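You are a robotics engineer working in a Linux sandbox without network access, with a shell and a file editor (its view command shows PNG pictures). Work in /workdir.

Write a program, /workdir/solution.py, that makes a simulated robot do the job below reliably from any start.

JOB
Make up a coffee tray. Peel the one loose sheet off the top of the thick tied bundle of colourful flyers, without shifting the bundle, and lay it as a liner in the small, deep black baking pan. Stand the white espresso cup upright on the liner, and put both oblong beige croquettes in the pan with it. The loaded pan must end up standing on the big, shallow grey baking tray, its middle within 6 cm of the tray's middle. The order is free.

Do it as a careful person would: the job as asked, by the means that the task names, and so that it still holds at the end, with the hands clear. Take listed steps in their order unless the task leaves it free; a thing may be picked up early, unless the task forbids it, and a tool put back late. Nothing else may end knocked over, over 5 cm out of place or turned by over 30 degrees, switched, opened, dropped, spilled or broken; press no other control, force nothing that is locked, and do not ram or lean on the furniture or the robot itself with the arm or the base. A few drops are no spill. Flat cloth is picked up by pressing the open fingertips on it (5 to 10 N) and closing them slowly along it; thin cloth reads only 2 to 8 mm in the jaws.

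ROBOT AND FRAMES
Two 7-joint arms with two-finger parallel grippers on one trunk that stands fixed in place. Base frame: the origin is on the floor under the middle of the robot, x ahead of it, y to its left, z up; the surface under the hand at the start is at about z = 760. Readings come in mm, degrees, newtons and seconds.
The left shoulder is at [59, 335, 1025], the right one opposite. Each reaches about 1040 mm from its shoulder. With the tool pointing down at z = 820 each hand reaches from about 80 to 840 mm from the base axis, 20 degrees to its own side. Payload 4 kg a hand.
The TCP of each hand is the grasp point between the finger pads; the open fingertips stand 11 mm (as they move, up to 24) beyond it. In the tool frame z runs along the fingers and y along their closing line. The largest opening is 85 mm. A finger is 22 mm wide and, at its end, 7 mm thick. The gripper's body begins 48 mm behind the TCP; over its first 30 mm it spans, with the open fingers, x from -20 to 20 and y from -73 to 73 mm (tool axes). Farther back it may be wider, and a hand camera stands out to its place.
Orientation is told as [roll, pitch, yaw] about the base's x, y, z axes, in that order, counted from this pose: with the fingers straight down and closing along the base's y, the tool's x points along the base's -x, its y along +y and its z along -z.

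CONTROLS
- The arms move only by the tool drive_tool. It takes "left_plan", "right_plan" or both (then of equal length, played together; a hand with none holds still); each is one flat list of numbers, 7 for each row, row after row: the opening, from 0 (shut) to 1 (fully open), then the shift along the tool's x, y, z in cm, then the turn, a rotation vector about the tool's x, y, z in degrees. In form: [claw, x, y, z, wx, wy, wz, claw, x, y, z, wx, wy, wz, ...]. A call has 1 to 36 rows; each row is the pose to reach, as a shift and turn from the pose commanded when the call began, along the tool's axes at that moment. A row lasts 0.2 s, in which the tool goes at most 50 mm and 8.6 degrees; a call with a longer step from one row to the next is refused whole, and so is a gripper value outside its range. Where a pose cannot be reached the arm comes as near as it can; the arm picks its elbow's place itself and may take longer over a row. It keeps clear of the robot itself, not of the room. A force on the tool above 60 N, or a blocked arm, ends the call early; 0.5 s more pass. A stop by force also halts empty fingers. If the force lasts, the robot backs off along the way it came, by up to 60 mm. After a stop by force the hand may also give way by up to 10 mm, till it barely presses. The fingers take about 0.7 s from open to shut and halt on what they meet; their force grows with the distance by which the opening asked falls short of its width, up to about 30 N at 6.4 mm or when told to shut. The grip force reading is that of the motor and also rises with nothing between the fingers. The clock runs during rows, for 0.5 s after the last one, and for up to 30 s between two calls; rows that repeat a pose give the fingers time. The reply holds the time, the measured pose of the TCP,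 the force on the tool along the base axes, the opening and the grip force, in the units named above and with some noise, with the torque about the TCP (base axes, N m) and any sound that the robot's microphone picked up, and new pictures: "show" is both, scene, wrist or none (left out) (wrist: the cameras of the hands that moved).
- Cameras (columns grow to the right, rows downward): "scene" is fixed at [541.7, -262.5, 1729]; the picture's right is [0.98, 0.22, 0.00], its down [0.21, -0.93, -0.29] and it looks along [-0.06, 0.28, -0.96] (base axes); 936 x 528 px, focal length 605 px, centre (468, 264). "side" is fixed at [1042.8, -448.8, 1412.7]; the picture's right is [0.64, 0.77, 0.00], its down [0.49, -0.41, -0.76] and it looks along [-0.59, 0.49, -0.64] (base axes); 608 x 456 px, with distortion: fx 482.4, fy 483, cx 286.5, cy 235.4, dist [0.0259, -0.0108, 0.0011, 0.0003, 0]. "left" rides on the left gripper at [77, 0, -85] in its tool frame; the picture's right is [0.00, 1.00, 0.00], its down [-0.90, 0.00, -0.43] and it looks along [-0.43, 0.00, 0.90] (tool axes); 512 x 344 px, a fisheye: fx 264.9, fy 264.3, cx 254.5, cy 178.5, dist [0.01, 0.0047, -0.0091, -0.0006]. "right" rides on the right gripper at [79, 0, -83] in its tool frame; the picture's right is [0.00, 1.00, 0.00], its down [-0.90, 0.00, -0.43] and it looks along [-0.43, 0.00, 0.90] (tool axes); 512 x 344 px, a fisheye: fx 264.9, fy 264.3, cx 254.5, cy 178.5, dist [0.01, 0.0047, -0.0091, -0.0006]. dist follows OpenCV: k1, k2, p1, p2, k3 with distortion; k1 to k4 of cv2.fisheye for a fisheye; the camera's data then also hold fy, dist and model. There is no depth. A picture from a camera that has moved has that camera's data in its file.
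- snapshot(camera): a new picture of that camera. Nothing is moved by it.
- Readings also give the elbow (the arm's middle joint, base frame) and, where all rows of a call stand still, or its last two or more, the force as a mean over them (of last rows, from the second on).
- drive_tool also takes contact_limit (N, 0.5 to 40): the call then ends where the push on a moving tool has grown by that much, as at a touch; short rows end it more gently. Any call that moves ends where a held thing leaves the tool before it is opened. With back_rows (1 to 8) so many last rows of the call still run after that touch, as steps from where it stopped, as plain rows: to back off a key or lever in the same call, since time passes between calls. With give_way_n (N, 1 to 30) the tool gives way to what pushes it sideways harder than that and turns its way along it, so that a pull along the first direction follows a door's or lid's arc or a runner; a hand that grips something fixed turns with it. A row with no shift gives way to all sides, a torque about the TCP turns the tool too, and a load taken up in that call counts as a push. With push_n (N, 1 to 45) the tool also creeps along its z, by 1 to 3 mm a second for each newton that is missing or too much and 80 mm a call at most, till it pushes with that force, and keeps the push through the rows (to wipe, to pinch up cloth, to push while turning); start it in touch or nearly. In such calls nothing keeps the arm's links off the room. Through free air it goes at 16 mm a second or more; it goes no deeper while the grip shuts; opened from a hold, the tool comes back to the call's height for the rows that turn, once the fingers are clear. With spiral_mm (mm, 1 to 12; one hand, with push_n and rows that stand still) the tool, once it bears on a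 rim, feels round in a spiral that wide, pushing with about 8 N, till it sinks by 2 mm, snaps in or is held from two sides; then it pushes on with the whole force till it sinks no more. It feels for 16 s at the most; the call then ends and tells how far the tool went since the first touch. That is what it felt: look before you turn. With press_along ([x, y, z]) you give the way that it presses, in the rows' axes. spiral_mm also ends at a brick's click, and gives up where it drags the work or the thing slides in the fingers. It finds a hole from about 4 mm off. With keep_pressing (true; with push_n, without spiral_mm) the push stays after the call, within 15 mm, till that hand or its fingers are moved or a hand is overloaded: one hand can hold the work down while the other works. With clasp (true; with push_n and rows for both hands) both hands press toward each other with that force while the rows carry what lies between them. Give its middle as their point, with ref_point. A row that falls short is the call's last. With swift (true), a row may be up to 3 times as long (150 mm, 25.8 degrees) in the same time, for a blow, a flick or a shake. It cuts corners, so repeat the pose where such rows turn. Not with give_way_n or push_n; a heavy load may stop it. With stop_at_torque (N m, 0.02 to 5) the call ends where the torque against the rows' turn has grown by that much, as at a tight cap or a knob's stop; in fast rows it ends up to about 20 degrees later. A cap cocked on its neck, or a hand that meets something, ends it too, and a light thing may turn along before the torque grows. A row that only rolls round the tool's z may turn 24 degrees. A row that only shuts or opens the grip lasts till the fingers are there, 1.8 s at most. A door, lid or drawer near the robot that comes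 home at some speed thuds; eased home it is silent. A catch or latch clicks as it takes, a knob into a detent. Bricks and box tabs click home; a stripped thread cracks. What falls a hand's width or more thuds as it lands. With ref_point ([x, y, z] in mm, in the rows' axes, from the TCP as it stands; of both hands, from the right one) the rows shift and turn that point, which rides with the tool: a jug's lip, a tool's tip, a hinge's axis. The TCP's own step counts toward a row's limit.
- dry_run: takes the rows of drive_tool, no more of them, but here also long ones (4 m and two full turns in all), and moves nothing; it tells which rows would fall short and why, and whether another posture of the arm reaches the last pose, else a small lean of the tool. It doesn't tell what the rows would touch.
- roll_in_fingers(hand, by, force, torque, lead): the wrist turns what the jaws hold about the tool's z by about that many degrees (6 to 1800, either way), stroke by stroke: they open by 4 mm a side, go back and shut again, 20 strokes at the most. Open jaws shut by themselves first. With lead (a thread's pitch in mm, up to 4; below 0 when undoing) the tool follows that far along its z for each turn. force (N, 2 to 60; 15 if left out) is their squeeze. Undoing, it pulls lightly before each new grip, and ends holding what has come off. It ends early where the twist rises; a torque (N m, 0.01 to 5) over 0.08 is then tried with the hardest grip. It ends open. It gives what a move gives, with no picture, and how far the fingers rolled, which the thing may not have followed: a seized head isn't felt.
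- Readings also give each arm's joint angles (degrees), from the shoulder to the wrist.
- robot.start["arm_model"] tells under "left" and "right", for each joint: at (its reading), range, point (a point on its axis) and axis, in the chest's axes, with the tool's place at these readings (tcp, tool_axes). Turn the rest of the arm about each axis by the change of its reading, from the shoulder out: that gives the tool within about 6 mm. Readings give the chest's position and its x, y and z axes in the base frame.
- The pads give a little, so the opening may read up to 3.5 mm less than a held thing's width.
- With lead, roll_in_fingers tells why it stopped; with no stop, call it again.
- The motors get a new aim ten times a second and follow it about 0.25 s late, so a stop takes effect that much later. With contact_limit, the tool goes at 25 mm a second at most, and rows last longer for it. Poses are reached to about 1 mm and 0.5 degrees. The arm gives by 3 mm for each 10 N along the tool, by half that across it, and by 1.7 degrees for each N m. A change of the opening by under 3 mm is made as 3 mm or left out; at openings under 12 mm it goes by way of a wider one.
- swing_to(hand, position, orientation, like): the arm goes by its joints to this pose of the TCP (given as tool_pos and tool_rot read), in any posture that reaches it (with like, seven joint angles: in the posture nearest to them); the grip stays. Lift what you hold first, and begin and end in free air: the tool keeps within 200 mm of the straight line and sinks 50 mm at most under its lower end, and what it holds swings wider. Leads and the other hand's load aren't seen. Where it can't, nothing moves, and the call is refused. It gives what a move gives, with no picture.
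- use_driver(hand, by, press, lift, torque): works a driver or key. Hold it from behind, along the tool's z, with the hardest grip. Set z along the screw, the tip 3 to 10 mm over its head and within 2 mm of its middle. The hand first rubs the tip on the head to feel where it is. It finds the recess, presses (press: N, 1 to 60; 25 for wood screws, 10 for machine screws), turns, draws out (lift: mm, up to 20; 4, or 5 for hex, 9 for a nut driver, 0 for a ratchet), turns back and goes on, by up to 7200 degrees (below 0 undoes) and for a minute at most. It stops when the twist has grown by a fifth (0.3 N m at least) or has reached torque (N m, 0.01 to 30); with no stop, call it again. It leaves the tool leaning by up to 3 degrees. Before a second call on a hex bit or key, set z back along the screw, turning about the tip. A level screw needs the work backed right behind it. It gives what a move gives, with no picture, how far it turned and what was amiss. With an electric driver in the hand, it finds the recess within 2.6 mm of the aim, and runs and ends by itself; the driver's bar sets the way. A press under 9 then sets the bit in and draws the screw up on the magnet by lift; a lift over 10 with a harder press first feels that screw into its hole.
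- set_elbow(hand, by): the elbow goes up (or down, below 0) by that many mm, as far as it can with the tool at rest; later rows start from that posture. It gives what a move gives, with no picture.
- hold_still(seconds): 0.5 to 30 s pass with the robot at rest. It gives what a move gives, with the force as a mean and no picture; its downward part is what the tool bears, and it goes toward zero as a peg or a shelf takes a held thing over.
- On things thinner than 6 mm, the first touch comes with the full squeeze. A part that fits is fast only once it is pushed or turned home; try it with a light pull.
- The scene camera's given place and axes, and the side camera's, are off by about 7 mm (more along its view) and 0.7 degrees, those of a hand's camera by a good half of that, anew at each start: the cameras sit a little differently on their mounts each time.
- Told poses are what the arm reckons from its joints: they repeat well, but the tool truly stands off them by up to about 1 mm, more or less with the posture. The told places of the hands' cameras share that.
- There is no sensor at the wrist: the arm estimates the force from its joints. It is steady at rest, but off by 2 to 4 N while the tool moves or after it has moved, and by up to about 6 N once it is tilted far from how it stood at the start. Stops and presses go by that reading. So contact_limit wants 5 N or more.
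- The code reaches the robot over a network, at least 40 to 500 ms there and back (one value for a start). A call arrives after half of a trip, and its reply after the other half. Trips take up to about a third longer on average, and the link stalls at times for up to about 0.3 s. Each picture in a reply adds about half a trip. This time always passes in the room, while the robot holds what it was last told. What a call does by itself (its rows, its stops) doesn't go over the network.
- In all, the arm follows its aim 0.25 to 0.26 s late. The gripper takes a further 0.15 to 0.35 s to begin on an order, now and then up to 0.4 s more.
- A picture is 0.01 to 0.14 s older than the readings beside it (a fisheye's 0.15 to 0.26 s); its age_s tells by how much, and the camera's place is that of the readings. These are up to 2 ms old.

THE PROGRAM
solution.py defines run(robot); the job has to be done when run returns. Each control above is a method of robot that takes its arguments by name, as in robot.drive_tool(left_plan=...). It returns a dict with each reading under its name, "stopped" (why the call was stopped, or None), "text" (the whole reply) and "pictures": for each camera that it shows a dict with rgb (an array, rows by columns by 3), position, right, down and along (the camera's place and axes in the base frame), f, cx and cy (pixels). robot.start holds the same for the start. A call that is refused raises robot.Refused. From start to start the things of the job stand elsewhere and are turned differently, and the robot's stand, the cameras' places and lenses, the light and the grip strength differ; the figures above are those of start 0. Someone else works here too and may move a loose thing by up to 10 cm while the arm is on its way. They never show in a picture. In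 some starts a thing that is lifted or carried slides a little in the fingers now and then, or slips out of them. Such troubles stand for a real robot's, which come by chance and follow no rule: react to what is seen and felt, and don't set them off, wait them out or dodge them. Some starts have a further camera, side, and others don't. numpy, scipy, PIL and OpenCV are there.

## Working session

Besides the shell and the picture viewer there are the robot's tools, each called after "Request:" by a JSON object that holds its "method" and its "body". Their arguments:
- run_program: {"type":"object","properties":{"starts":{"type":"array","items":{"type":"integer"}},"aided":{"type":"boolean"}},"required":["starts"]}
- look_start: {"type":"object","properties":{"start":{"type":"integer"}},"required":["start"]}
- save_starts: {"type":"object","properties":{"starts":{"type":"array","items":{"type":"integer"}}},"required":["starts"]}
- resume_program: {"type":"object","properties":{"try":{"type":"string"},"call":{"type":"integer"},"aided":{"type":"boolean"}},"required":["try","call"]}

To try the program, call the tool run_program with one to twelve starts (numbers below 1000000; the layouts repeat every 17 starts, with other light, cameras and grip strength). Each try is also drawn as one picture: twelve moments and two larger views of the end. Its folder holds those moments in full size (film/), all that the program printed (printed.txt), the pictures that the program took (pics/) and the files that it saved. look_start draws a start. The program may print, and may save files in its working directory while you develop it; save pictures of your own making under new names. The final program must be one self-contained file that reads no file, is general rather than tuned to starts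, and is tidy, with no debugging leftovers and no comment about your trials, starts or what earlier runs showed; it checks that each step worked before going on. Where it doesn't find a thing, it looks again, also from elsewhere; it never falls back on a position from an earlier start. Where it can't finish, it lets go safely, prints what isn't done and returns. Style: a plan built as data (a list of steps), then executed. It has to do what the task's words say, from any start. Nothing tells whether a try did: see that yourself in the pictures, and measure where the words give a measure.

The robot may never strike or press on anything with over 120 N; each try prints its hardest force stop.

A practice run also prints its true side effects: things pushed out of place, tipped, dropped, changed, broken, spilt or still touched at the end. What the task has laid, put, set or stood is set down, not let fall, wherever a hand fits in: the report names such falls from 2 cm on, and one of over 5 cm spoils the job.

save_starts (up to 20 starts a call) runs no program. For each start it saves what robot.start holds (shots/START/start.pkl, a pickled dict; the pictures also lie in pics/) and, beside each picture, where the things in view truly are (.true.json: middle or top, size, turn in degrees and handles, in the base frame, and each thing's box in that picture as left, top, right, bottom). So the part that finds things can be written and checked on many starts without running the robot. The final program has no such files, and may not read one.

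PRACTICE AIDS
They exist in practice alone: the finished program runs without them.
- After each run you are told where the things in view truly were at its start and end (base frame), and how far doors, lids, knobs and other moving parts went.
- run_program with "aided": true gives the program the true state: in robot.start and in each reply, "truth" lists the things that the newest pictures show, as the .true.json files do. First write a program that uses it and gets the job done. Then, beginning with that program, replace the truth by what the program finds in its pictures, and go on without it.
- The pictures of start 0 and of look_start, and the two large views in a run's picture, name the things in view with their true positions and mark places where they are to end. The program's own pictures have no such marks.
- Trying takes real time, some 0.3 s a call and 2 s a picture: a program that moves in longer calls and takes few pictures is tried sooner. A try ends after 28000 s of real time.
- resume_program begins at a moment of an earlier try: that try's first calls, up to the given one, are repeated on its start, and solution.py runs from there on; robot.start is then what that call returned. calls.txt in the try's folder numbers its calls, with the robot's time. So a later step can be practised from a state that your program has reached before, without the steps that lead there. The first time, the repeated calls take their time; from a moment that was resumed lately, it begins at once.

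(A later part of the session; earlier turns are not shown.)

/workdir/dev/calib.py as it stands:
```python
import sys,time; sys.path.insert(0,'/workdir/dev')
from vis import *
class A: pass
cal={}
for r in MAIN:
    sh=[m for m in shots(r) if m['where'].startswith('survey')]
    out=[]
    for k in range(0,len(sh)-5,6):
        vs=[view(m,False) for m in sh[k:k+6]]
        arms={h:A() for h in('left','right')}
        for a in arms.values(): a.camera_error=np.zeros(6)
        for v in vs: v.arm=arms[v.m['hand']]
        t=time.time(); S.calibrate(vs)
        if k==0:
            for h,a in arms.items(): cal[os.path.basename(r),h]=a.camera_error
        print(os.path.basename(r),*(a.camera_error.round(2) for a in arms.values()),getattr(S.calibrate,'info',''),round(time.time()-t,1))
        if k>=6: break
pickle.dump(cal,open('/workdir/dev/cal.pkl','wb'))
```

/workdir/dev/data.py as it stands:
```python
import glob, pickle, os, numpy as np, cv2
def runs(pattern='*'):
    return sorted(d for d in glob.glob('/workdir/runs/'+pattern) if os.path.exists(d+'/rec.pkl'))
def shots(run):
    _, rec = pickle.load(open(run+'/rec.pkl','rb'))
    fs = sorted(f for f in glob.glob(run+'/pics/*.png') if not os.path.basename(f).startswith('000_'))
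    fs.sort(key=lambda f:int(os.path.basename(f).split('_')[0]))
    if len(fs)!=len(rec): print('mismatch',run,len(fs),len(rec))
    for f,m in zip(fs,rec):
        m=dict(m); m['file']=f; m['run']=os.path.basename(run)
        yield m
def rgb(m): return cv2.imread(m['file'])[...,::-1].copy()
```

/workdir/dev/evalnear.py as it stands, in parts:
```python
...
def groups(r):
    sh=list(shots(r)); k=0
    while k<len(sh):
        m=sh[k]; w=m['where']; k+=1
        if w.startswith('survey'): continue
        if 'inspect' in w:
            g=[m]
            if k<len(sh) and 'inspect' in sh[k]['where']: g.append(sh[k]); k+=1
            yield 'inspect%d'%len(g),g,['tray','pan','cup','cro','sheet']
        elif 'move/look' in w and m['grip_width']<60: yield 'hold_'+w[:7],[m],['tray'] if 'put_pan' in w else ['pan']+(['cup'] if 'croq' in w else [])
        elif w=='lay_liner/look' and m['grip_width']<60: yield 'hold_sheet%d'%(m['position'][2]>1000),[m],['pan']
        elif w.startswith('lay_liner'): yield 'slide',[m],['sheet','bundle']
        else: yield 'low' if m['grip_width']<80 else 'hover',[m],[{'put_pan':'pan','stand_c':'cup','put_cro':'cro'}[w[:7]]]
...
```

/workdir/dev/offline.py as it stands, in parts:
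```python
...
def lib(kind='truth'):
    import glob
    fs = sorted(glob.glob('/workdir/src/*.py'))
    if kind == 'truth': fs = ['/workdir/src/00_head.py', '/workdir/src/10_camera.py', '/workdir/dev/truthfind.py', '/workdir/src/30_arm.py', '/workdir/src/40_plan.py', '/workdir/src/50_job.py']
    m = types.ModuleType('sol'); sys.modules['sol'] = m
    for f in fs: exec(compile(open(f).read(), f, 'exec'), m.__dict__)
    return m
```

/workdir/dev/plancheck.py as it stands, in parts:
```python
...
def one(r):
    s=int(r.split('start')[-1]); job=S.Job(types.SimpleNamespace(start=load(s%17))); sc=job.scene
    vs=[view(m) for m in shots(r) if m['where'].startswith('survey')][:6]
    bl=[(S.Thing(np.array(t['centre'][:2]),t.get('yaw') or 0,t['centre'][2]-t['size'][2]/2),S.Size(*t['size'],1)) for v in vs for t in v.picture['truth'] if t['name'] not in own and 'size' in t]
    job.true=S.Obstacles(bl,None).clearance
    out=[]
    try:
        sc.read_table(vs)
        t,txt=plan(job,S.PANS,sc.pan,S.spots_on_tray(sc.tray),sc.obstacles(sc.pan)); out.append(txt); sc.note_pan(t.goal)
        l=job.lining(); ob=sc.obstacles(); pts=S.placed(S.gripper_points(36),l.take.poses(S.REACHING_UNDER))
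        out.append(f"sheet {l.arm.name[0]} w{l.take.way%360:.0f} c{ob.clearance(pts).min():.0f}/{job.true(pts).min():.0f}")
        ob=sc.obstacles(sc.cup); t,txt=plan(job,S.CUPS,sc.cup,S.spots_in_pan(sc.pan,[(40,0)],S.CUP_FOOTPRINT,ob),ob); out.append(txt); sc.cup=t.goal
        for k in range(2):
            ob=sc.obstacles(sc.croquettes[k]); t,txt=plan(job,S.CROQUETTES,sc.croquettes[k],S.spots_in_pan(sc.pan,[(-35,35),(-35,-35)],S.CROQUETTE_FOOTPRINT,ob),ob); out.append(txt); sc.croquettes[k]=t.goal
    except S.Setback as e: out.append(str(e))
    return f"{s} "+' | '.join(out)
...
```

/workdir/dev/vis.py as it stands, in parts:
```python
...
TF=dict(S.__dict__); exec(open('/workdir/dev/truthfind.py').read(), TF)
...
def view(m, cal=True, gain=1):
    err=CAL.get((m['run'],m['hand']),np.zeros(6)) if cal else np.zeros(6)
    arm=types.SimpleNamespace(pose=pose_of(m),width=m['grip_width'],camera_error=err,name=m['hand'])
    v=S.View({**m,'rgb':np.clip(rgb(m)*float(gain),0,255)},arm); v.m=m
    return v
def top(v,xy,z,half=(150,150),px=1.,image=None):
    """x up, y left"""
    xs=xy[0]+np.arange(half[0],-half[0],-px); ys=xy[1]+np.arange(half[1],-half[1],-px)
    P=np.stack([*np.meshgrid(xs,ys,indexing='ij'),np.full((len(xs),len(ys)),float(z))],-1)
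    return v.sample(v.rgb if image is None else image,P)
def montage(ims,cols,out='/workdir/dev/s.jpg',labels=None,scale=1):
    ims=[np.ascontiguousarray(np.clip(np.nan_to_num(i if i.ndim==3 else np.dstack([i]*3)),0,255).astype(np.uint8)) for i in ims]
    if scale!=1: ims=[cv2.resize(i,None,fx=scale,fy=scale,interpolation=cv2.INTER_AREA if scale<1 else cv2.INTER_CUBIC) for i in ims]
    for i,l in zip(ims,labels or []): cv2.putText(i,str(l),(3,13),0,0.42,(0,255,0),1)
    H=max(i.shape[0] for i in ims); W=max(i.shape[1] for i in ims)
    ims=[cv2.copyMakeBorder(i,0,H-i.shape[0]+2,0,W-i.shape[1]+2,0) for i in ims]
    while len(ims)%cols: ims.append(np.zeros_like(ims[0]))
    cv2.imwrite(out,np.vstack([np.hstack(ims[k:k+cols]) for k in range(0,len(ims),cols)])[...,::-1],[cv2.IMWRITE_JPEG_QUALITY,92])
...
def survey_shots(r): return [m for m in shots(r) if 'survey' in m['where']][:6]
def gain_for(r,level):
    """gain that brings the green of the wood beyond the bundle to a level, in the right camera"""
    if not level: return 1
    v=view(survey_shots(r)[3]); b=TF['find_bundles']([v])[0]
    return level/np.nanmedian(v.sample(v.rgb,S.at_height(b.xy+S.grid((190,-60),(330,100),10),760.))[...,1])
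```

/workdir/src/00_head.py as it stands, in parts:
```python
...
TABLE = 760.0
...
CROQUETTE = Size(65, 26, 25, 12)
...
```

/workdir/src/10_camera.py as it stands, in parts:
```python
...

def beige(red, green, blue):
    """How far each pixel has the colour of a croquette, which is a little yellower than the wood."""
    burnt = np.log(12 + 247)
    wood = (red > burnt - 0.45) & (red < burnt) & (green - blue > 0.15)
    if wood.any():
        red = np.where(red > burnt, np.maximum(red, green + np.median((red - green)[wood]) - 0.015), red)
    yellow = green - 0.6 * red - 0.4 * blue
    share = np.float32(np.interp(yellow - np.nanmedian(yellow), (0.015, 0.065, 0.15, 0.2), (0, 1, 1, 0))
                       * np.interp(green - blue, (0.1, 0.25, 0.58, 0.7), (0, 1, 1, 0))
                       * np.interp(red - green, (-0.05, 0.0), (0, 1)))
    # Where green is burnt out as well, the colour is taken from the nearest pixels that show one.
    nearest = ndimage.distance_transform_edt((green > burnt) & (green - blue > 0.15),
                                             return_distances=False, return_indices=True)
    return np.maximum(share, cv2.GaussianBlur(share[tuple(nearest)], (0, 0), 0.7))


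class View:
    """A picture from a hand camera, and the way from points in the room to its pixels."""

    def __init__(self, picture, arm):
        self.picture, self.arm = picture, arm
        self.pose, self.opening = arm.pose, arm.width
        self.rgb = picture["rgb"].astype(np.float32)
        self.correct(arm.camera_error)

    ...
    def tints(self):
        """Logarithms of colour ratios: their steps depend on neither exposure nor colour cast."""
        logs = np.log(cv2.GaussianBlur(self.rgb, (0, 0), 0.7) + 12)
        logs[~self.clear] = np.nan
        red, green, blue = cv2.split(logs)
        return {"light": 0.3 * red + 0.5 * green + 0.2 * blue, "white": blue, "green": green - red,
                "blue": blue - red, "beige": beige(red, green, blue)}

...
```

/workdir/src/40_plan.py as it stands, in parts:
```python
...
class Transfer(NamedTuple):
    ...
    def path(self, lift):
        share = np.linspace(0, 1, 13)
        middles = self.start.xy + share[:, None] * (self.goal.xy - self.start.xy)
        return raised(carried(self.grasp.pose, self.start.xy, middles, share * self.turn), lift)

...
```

```bash
cd /workdir; export OMP_NUM_THREADS=1 OPENBLAS_NUM_THREADS=1; sed -i "s/m\['where'\].startswith('survey')/'survey' in m['where']/" dev/calib.py dev/evalfind.py dev/plancheck.py; sed -i "s/w.startswith('survey')/'survey' in w/; s/w=m\['where'\]; k+=1/w=m['where'].replace('execute\/',''); k+=1/" dev/evalnear.py; python3 dev/calib.py | tail -12; time python3 dev/evalcro.py 0 225 240
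```

```text
016_start6 [ 1.18  3.72 -0.03  0.18 -0.11  0.56] [ 2.97 -0.14 -0.3   0.09  0.09  0.15]  1.3
016_start9 [ 0.3  -3.5   0.59  0.14 -0.03  0.3 ] [ 1.28 -1.99 -7.31  0.17 -0.08  0.23]  1.4
018_start21 [ 0.99  3.79  3.96 -0.05 -0.31  0.06] [ 1.81  3.43  2.05 -0.14 -0.17 -0.02]  1.1
018_start21 [ 1.5   3.94  4.71 -0.05 -0.38  0.11] [ 1.71  2.81  1.37 -0.22 -0.15 -0.08]  1.3
019_start17 [-2.31  3.08 -3.37 -0.09 -0.22  0.08] [ 3.13 -1.36 -3.58  0.12 -0.11 -0.51]  1.3
019_start23 [-4.29 -1.06 -9.61 -0.02 -0.2  -0.23] [ 2.61 -0.55 -4.12 -0.05 -0.05  0.26]  1.4
019_start33 [ 2.8  -0.49  6.92 -0.2   0.18  0.19] [-3.55  2.74  0.39 -0.24  0.    0.14]  1.2
019_start35 [ 2.6  -0.03 -4.75 -0.12  0.37  0.01] [-2.67  0.24  1.98 -0.27  0.07  0.03]  1.4
019_start35 [ 2.25  0.8  -6.61  0.08  0.32 -0.04] [-1.81  0.5   1.12 -0.07  0.03  0.11]  1.1
019_start37 [-0.27  1.79  6.24 -0.19 -0.34  0.  ] [-0.75  0.05  4.02  0.24  0.07  0.06]  1.4
019_start39 [ 1.71  3.23 -2.58  0.08 -0.11  0.1 ] [ 3.3   2.7   0.17 -0.14 -0.05  0.22]  1.4
019_start39 [ 1.54  3.21 -2.7   0.06 -0.08  0.11] [ 3.19  2.09 -0.79 -0.24 -0.05  0.26]  1.4
hover 0 41 score [0.37 0.62 0.78] err [1.6 2.8 4.6] yaw [2. 2.] false [0.04 0.25] 0 []
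hover 225 41 score [0.18 0.53 0.7 ] err [1.6 3.  4.4] yaw [2. 3.] false [0.05 0.25] 1 ['start39/165 s0.18 e2/1 x0.15']
hover 240 41 score [0.11 0.35 0.6 ] err [1.6 3.2 4.3] yaw [2. 4.] false [0.04 0.25] 2 ['start39/165 s0.11 e2/0 x0.14', 'start39/187 s0.13 e1/2 x0.02']
low 0 26 score [0.53 0.63 0.78] err [1.5 2.5 2.9] yaw [2. 4.] false [0.05 0.29] 0 []
low 225 26 score [0.43 0.59 0.71] err [1.6 2.6 2.9] yaw [2. 5.] false [0.04 0.29] 0 []
low 240 26 score [0.43 0.49 0.66] err [1.5 2.7 3.1] yaw [2. 5.] false [0.03 0.29] 0 []
pan 0 36 score [0.64 0.65 0.75] err [1.3 2.6 3.9] yaw [3. 8.] false [0.07 0.1 ] 0 []
pan 225 36 score [0.61 0.65 0.73] err [1.4 2.8 3.8] yaw [3. 6.] false [0.06 0.1 ] 0 []
pan 240 36 score [0.48 0.61 0.69] err [1.6 2.9 3.9] yaw [3. 5.] false [0.06 0.1 ] 0 []
survey 0 48 score [0.21 0.29 0.52] err [2.1 3.9 5. ] yaw [5. 8.] false [0.29 0.39] 6 ['start11/028 s0.29 e1/2 x0.27', 'start6/028 s0.23 e3/5 x0.24']
survey 225 46 score [0.15 0.23 0.37] err [2.6 4.4 5.6] yaw [6. 8.] false [0.3 0.4] 19 ['start2/028 s0.26 e1/4 x0.22', 'start3/028 s0.23 e5/5 x0.25']
survey 240 46 score [0.05 0.14 0.27] err [3.5 5.  6.2] yaw [ 6. 10.] false [0.3  0.43] 34 ['start1/028 s0.33 e1/6 x0.31', 'start0/028 s0.21 e2/6 x0.31']
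real	0m53.810s
user	1m36.977s
sys	0m6.466s
```

```bash
cd /workdir; cat > dev/beige.py <<'EOF'
import sys; sys.path.insert(0,'/workdir/dev')
from vis import *
import warnings; warnings.simplefilter('ignore')
ims=[];lab=[]
for a in sys.argv[1:]:
    r,_,level=a.partition(':'); r='/workdir/runs/'+r; g=gain_for(r,int(level or 0))
    vs=[view(m,gain=g if m['hand']=='right' else 1) for m in survey_shots(r)]
    for c in TF['find_croquettes'](vs):
        for v in vs[3:]:
            logs=np.log(cv2.GaussianBlur(v.rgb,(0,0),0.7)+12); R,G,B=cv2.split(logs)
            T=lambda im:top(v,c.xy,772,(55,55),1,im)
            ims+=[T(v.rgb),T(v.tints['beige']*255),T(np.dstack([(R-G)*900,(G-B)*500-50,0*R])),T(B*300-1350)]; lab+=[a[4:],'','','']
montage(ims,12,labels=lab)
EOF
python3 dev/beige.py 016_start6 016_start11 019_start35 019_start39:240 019_start17:225
```

```text
(no output)
```

View /workdir/dev/s.jpg

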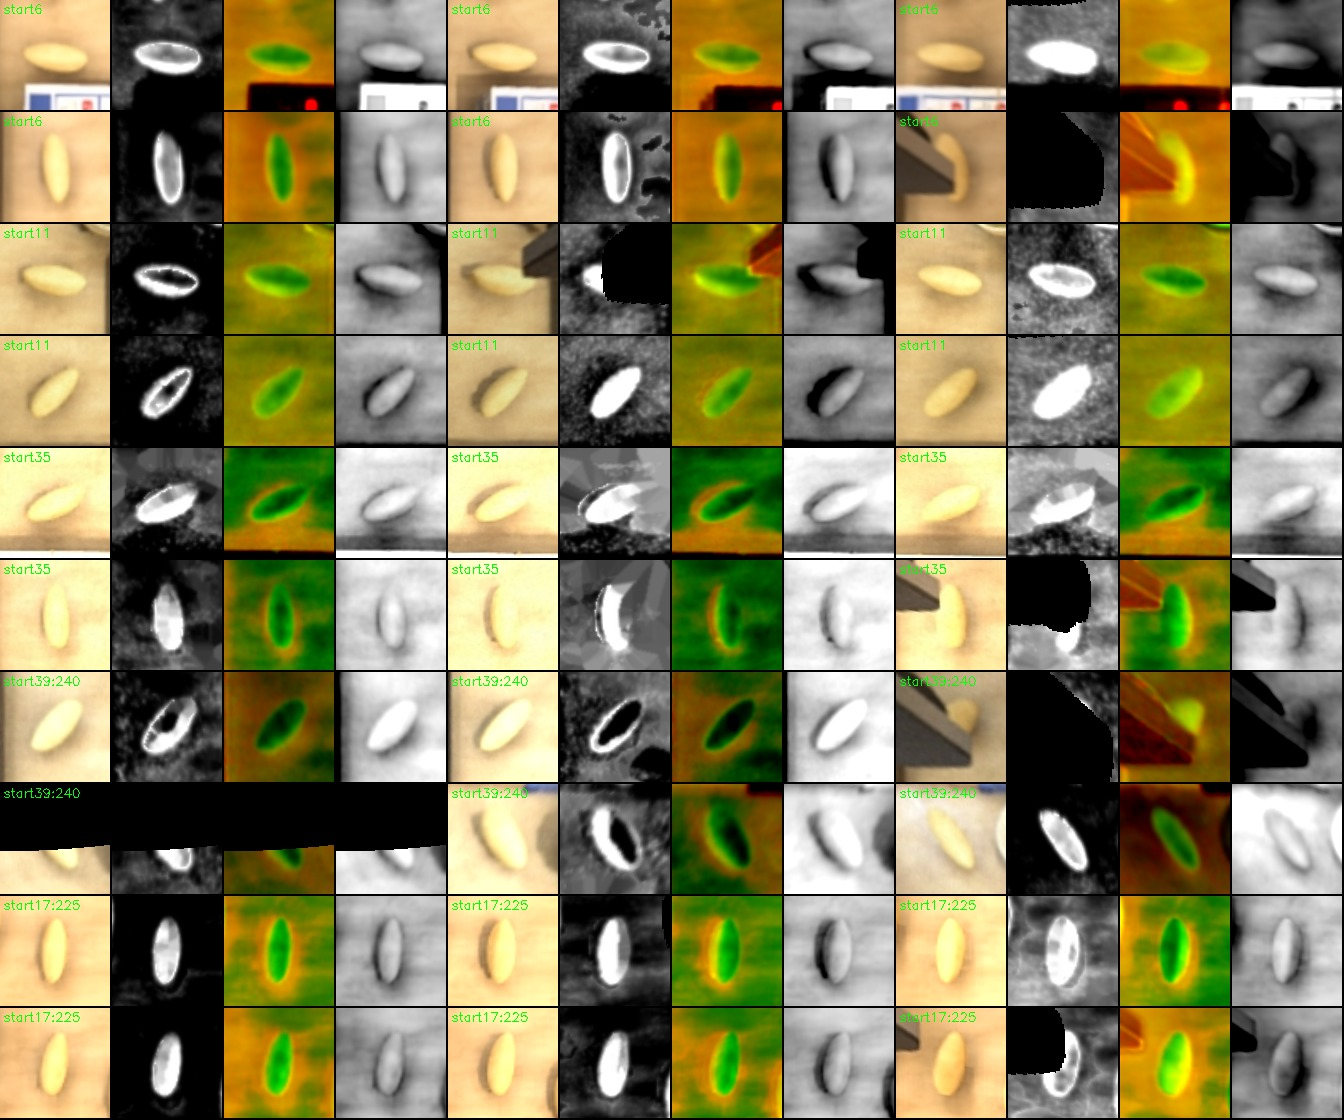

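```bash
cd /workdir; export OMP_NUM_THREADS=1 OPENBLAS_NUM_THREADS=1; python3 - <<'EOF'
p='src/10_camera.py'; s=open(p).read()
a=s.index('def beige'); b=s.index('class View')
s=s[:a]+'''def beige(red, green, blue, span):
    """How far each pixel has the colour of a croquette: a little yellower than the span around it."""
    yellow = green - 0.6 * red - 0.4 * blue
    usual = np.nanmedian(yellow)
    smooth = cv2.GaussianBlur(np.nan_to_num(yellow, nan=usual), (0, 0), span / 16)
    ground = np.maximum(ndimage.grey_opening(smooth, round(span)), usual)
    return np.float32(np.interp(yellow - ground, (0.008, 0.05), (0, 1))
                      * np.interp(yellow - usual, (0.15, 0.2), (1, 0))
                      * np.interp(green - blue, (0.1, 0.2, 0.58, 0.7), (0, 1, 1, 0))
                      * np.interp(red - green, (-0.05, -0.01), (0, 1)))


'''+s[b:]
s=s.replace('''        return {"light": 0.3''','''        span = 1.5 * CROQUETTE.width * self.picture["f"] / (self.position[2] - TABLE - CROQUETTE.height)
        return {"light": 0.3''').replace('beige(red, green, blue)}','beige(red, green, blue, span)}')
open(p,'w').write(s)
EOF
time python3 dev/evalcro.py 0 225 240; python3 dev/beige.py 016_start6 016_start11 019_start35 019_start39:240 019_start17:240
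```

```text
hover 0 41 score [0.76 0.8  0.9 ] err [1.5 2.9 4.3] yaw [2. 3.] false [0.04 0.41] 0 []
hover 225 41 score [0.17 0.47 0.8 ] err [1.5 3.  4.1] yaw [2. 4.] false [0.17 0.4 ] 1 ['start39/165 s0.17 e1/1 x0.27']
hover 240 41 score [0.01 0.31 0.6 ] err [1.4 2.6 4.2] yaw [3. 4.] false [0.21 0.39] 4 ['start17/126 s0.20 e1/2 x0.22', 'start23/128 s0.24 e1/2 x0.32']
low 0 26 score [0.38 0.7  0.83] err [1.5 2.7 3.2] yaw [2. 4.] false [0.06 0.29] 0 []
low 225 26 score [0.01 0.33 0.76] err [1.6 2.7 3.5] yaw [2. 3.] false [0.14 0.3 ] 3 ['start21/128 s0.17 e3/2 x0.05', 'start21/240 s0.01 e4/2 x0.04']
low 240 26 score [0.03 0.18 0.66] err [1.5 2.6 3. ] yaw [2. 8.] false [0.17 0.32] 5 ['start15/200 s0.25 e2/0 x0.26', 'start21/128 s0.20 e3/1 x0.04']
pan 0 36 score [0.6  0.64 0.73] err [1.6 3.3 4.5] yaw [4. 9.] false [0.09 0.11] 0 []
pan 225 36 score [0.51 0.58 0.69] err [1.7 2.8 4.5] yaw [4. 8.] false [0.07 0.12] 0 []
pan 240 36 score [0.42 0.54 0.67] err [1.7 2.7 4.5] yaw [4. 7.] false [0.07 0.12] 0 []
survey 0 48 score [0.32 0.61 0.78] err [1.8 3.5 5.7] yaw [3. 5.] false [0.29 0.43] 2 ['start35/028 s0.35 e0/3 x0.36', 'start35/028 s0.32 e3/0 x0.36']
survey 225 46 score [0.28 0.39 0.64] err [2.  3.7 5.6] yaw [4. 5.] false [0.29 0.42] 3 ['start5/028 s0.32 e6/5 x0.35', 'start4/028 s0.28 e3/1 x0.31']
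survey 240 46 score [0.1  0.3  0.53] err [1.9 3.8 5.3] yaw [4. 4.] false [0.31 0.45] 10 ['start2/028 s0.48 e2/3 x0.45', 'start16/028 s0.27 e1/3 x0.31']
real	0m46.115s
user	1m23.951s
sys	0m5.549s
```

View /workdir/dev/s.jpg

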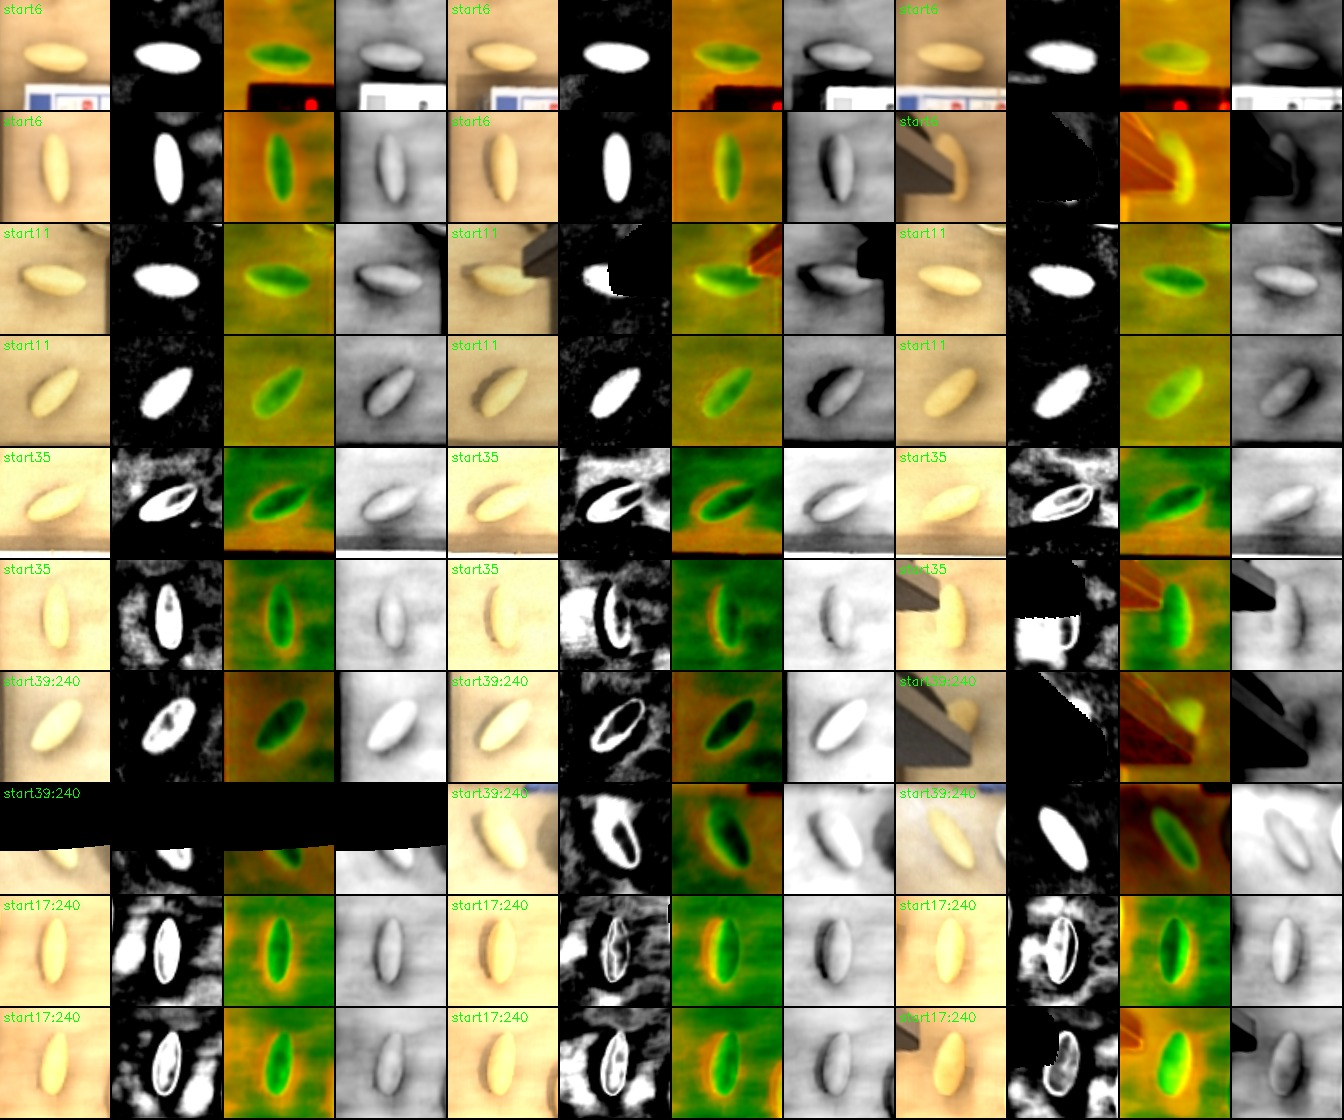

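```bash
cd /workdir; export OMP_NUM_THREADS=1 OPENBLAS_NUM_THREADS=1; python3 - <<'EOF'
p='src/10_camera.py'; s=open(p).read()
a=s.index('def beige'); b=s.index('class View')
s=s[:a]+'''def beige(red, green, blue, span):
    """How far each pixel has the colour of a croquette: a little yellower than the span around it."""
    yellow = green - 0.6 * red - 0.4 * blue
    yellow -= np.nanmedian(yellow)
    warm = np.interp(green - blue, (0.1, 0.2, 0.58, 0.7), (0, 1, 1, 0)) * np.interp(red - green, (-0.05, -0.01), (0, 1))
    # Wood that is bright enough to burn out the red looks yellower too.
    levels, woods = [0.0], [0.0]
    for level in np.arange(4.6, 5.6, 0.03):
        alike = (warm > 0.5) & (np.abs(blue - level) < 0.02)
        if alike.sum() > 1500:
            levels.append(level)
            woods.append(max(np.percentile(yellow[alike], 60), 0))
    excess = yellow - np.interp(blue, levels, woods)
    ground = ndimage.grey_opening(cv2.GaussianBlur(np.nan_to_num(excess), (0, 0), span / 16), round(span))
    share = np.interp(excess - np.maximum(ground, 0), (0.005, 0.045), (0, 1)) * np.interp(yellow, (0.15, 0.2), (1, 0)) * warm
    filled = ndimage.grey_closing(np.nan_to_num(share), round(span / 2))
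    return np.float32(np.where(green > np.log(12 + 247), filled, share))


'''+s[b:]
open(p,'w').write(s)
EOF
time python3 dev/evalcro.py 0 225 240; python3 dev/beige.py 011_start5:225 016_start16:240 019_start35 019_start39:240 019_start17:240
```

```text
hover 0 41 score [0.69 0.85 0.92] err [1.6 2.9 4.4] yaw [2. 2.] false [0.01 0.45] 0 []
hover 225 41 score [0.59 0.8  0.88] err [1.6 3.3 4.4] yaw [2. 3.] false [0.04 0.44] 0 []
hover 240 41 score [0.23 0.69 0.87] err [1.9 3.8 4.5] yaw [2. 3.] false [0.05 0.3 ] 1 ['start39/165 s0.23 e2/1 x0.21']
low 0 26 score [0.72 0.78 0.9 ] err [1.6 2.3 3.1] yaw [2. 4.] false [0.06 0.29] 0 []
low 225 26 score [0.02 0.6  0.85] err [1.6 2.7 3.9] yaw [2. 4.] false [0.06 0.27] 1 ['start21/128 s0.02 e2/3 x0.06']
low 240 26 score [0.4  0.56 0.84] err [1.6 2.9 3.9] yaw [2. 5.] false [0.08 0.38] 0 []
pan 0 36 score [0.61 0.66 0.79] err [1.5 2.6 4. ] yaw [3. 8.] false [0.07 0.1 ] 0 []
pan 225 36 score [0.57 0.67 0.77] err [1.5 2.5 4.8] yaw [4. 5.] false [0.06 0.11] 0 []
pan 240 36 score [0.57 0.65 0.77] err [1.7 2.9 4.8] yaw [4. 6.] false [0.05 0.12] 0 []
survey 0 48 score [0.43 0.63 0.77] err [2.  3.3 5.4] yaw [3. 4.] false [0.28 0.4 ] 0 []
survey 225 46 score [0.48 0.51 0.68] err [1.8 3.3 5.7] yaw [4. 5.] false [0.29 0.4 ] 0 []
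survey 240 46 score [0.35 0.44 0.6 ] err [2.5 3.8 5.5] yaw [5. 8.] false [0.31 0.41] 4 ['start4/028 s0.35 e1/3 x0.40', 'start4/028 s0.43 e4/4 x0.40']
real	1m9.073s
user	2m7.304s
sys	0m7.361s
```

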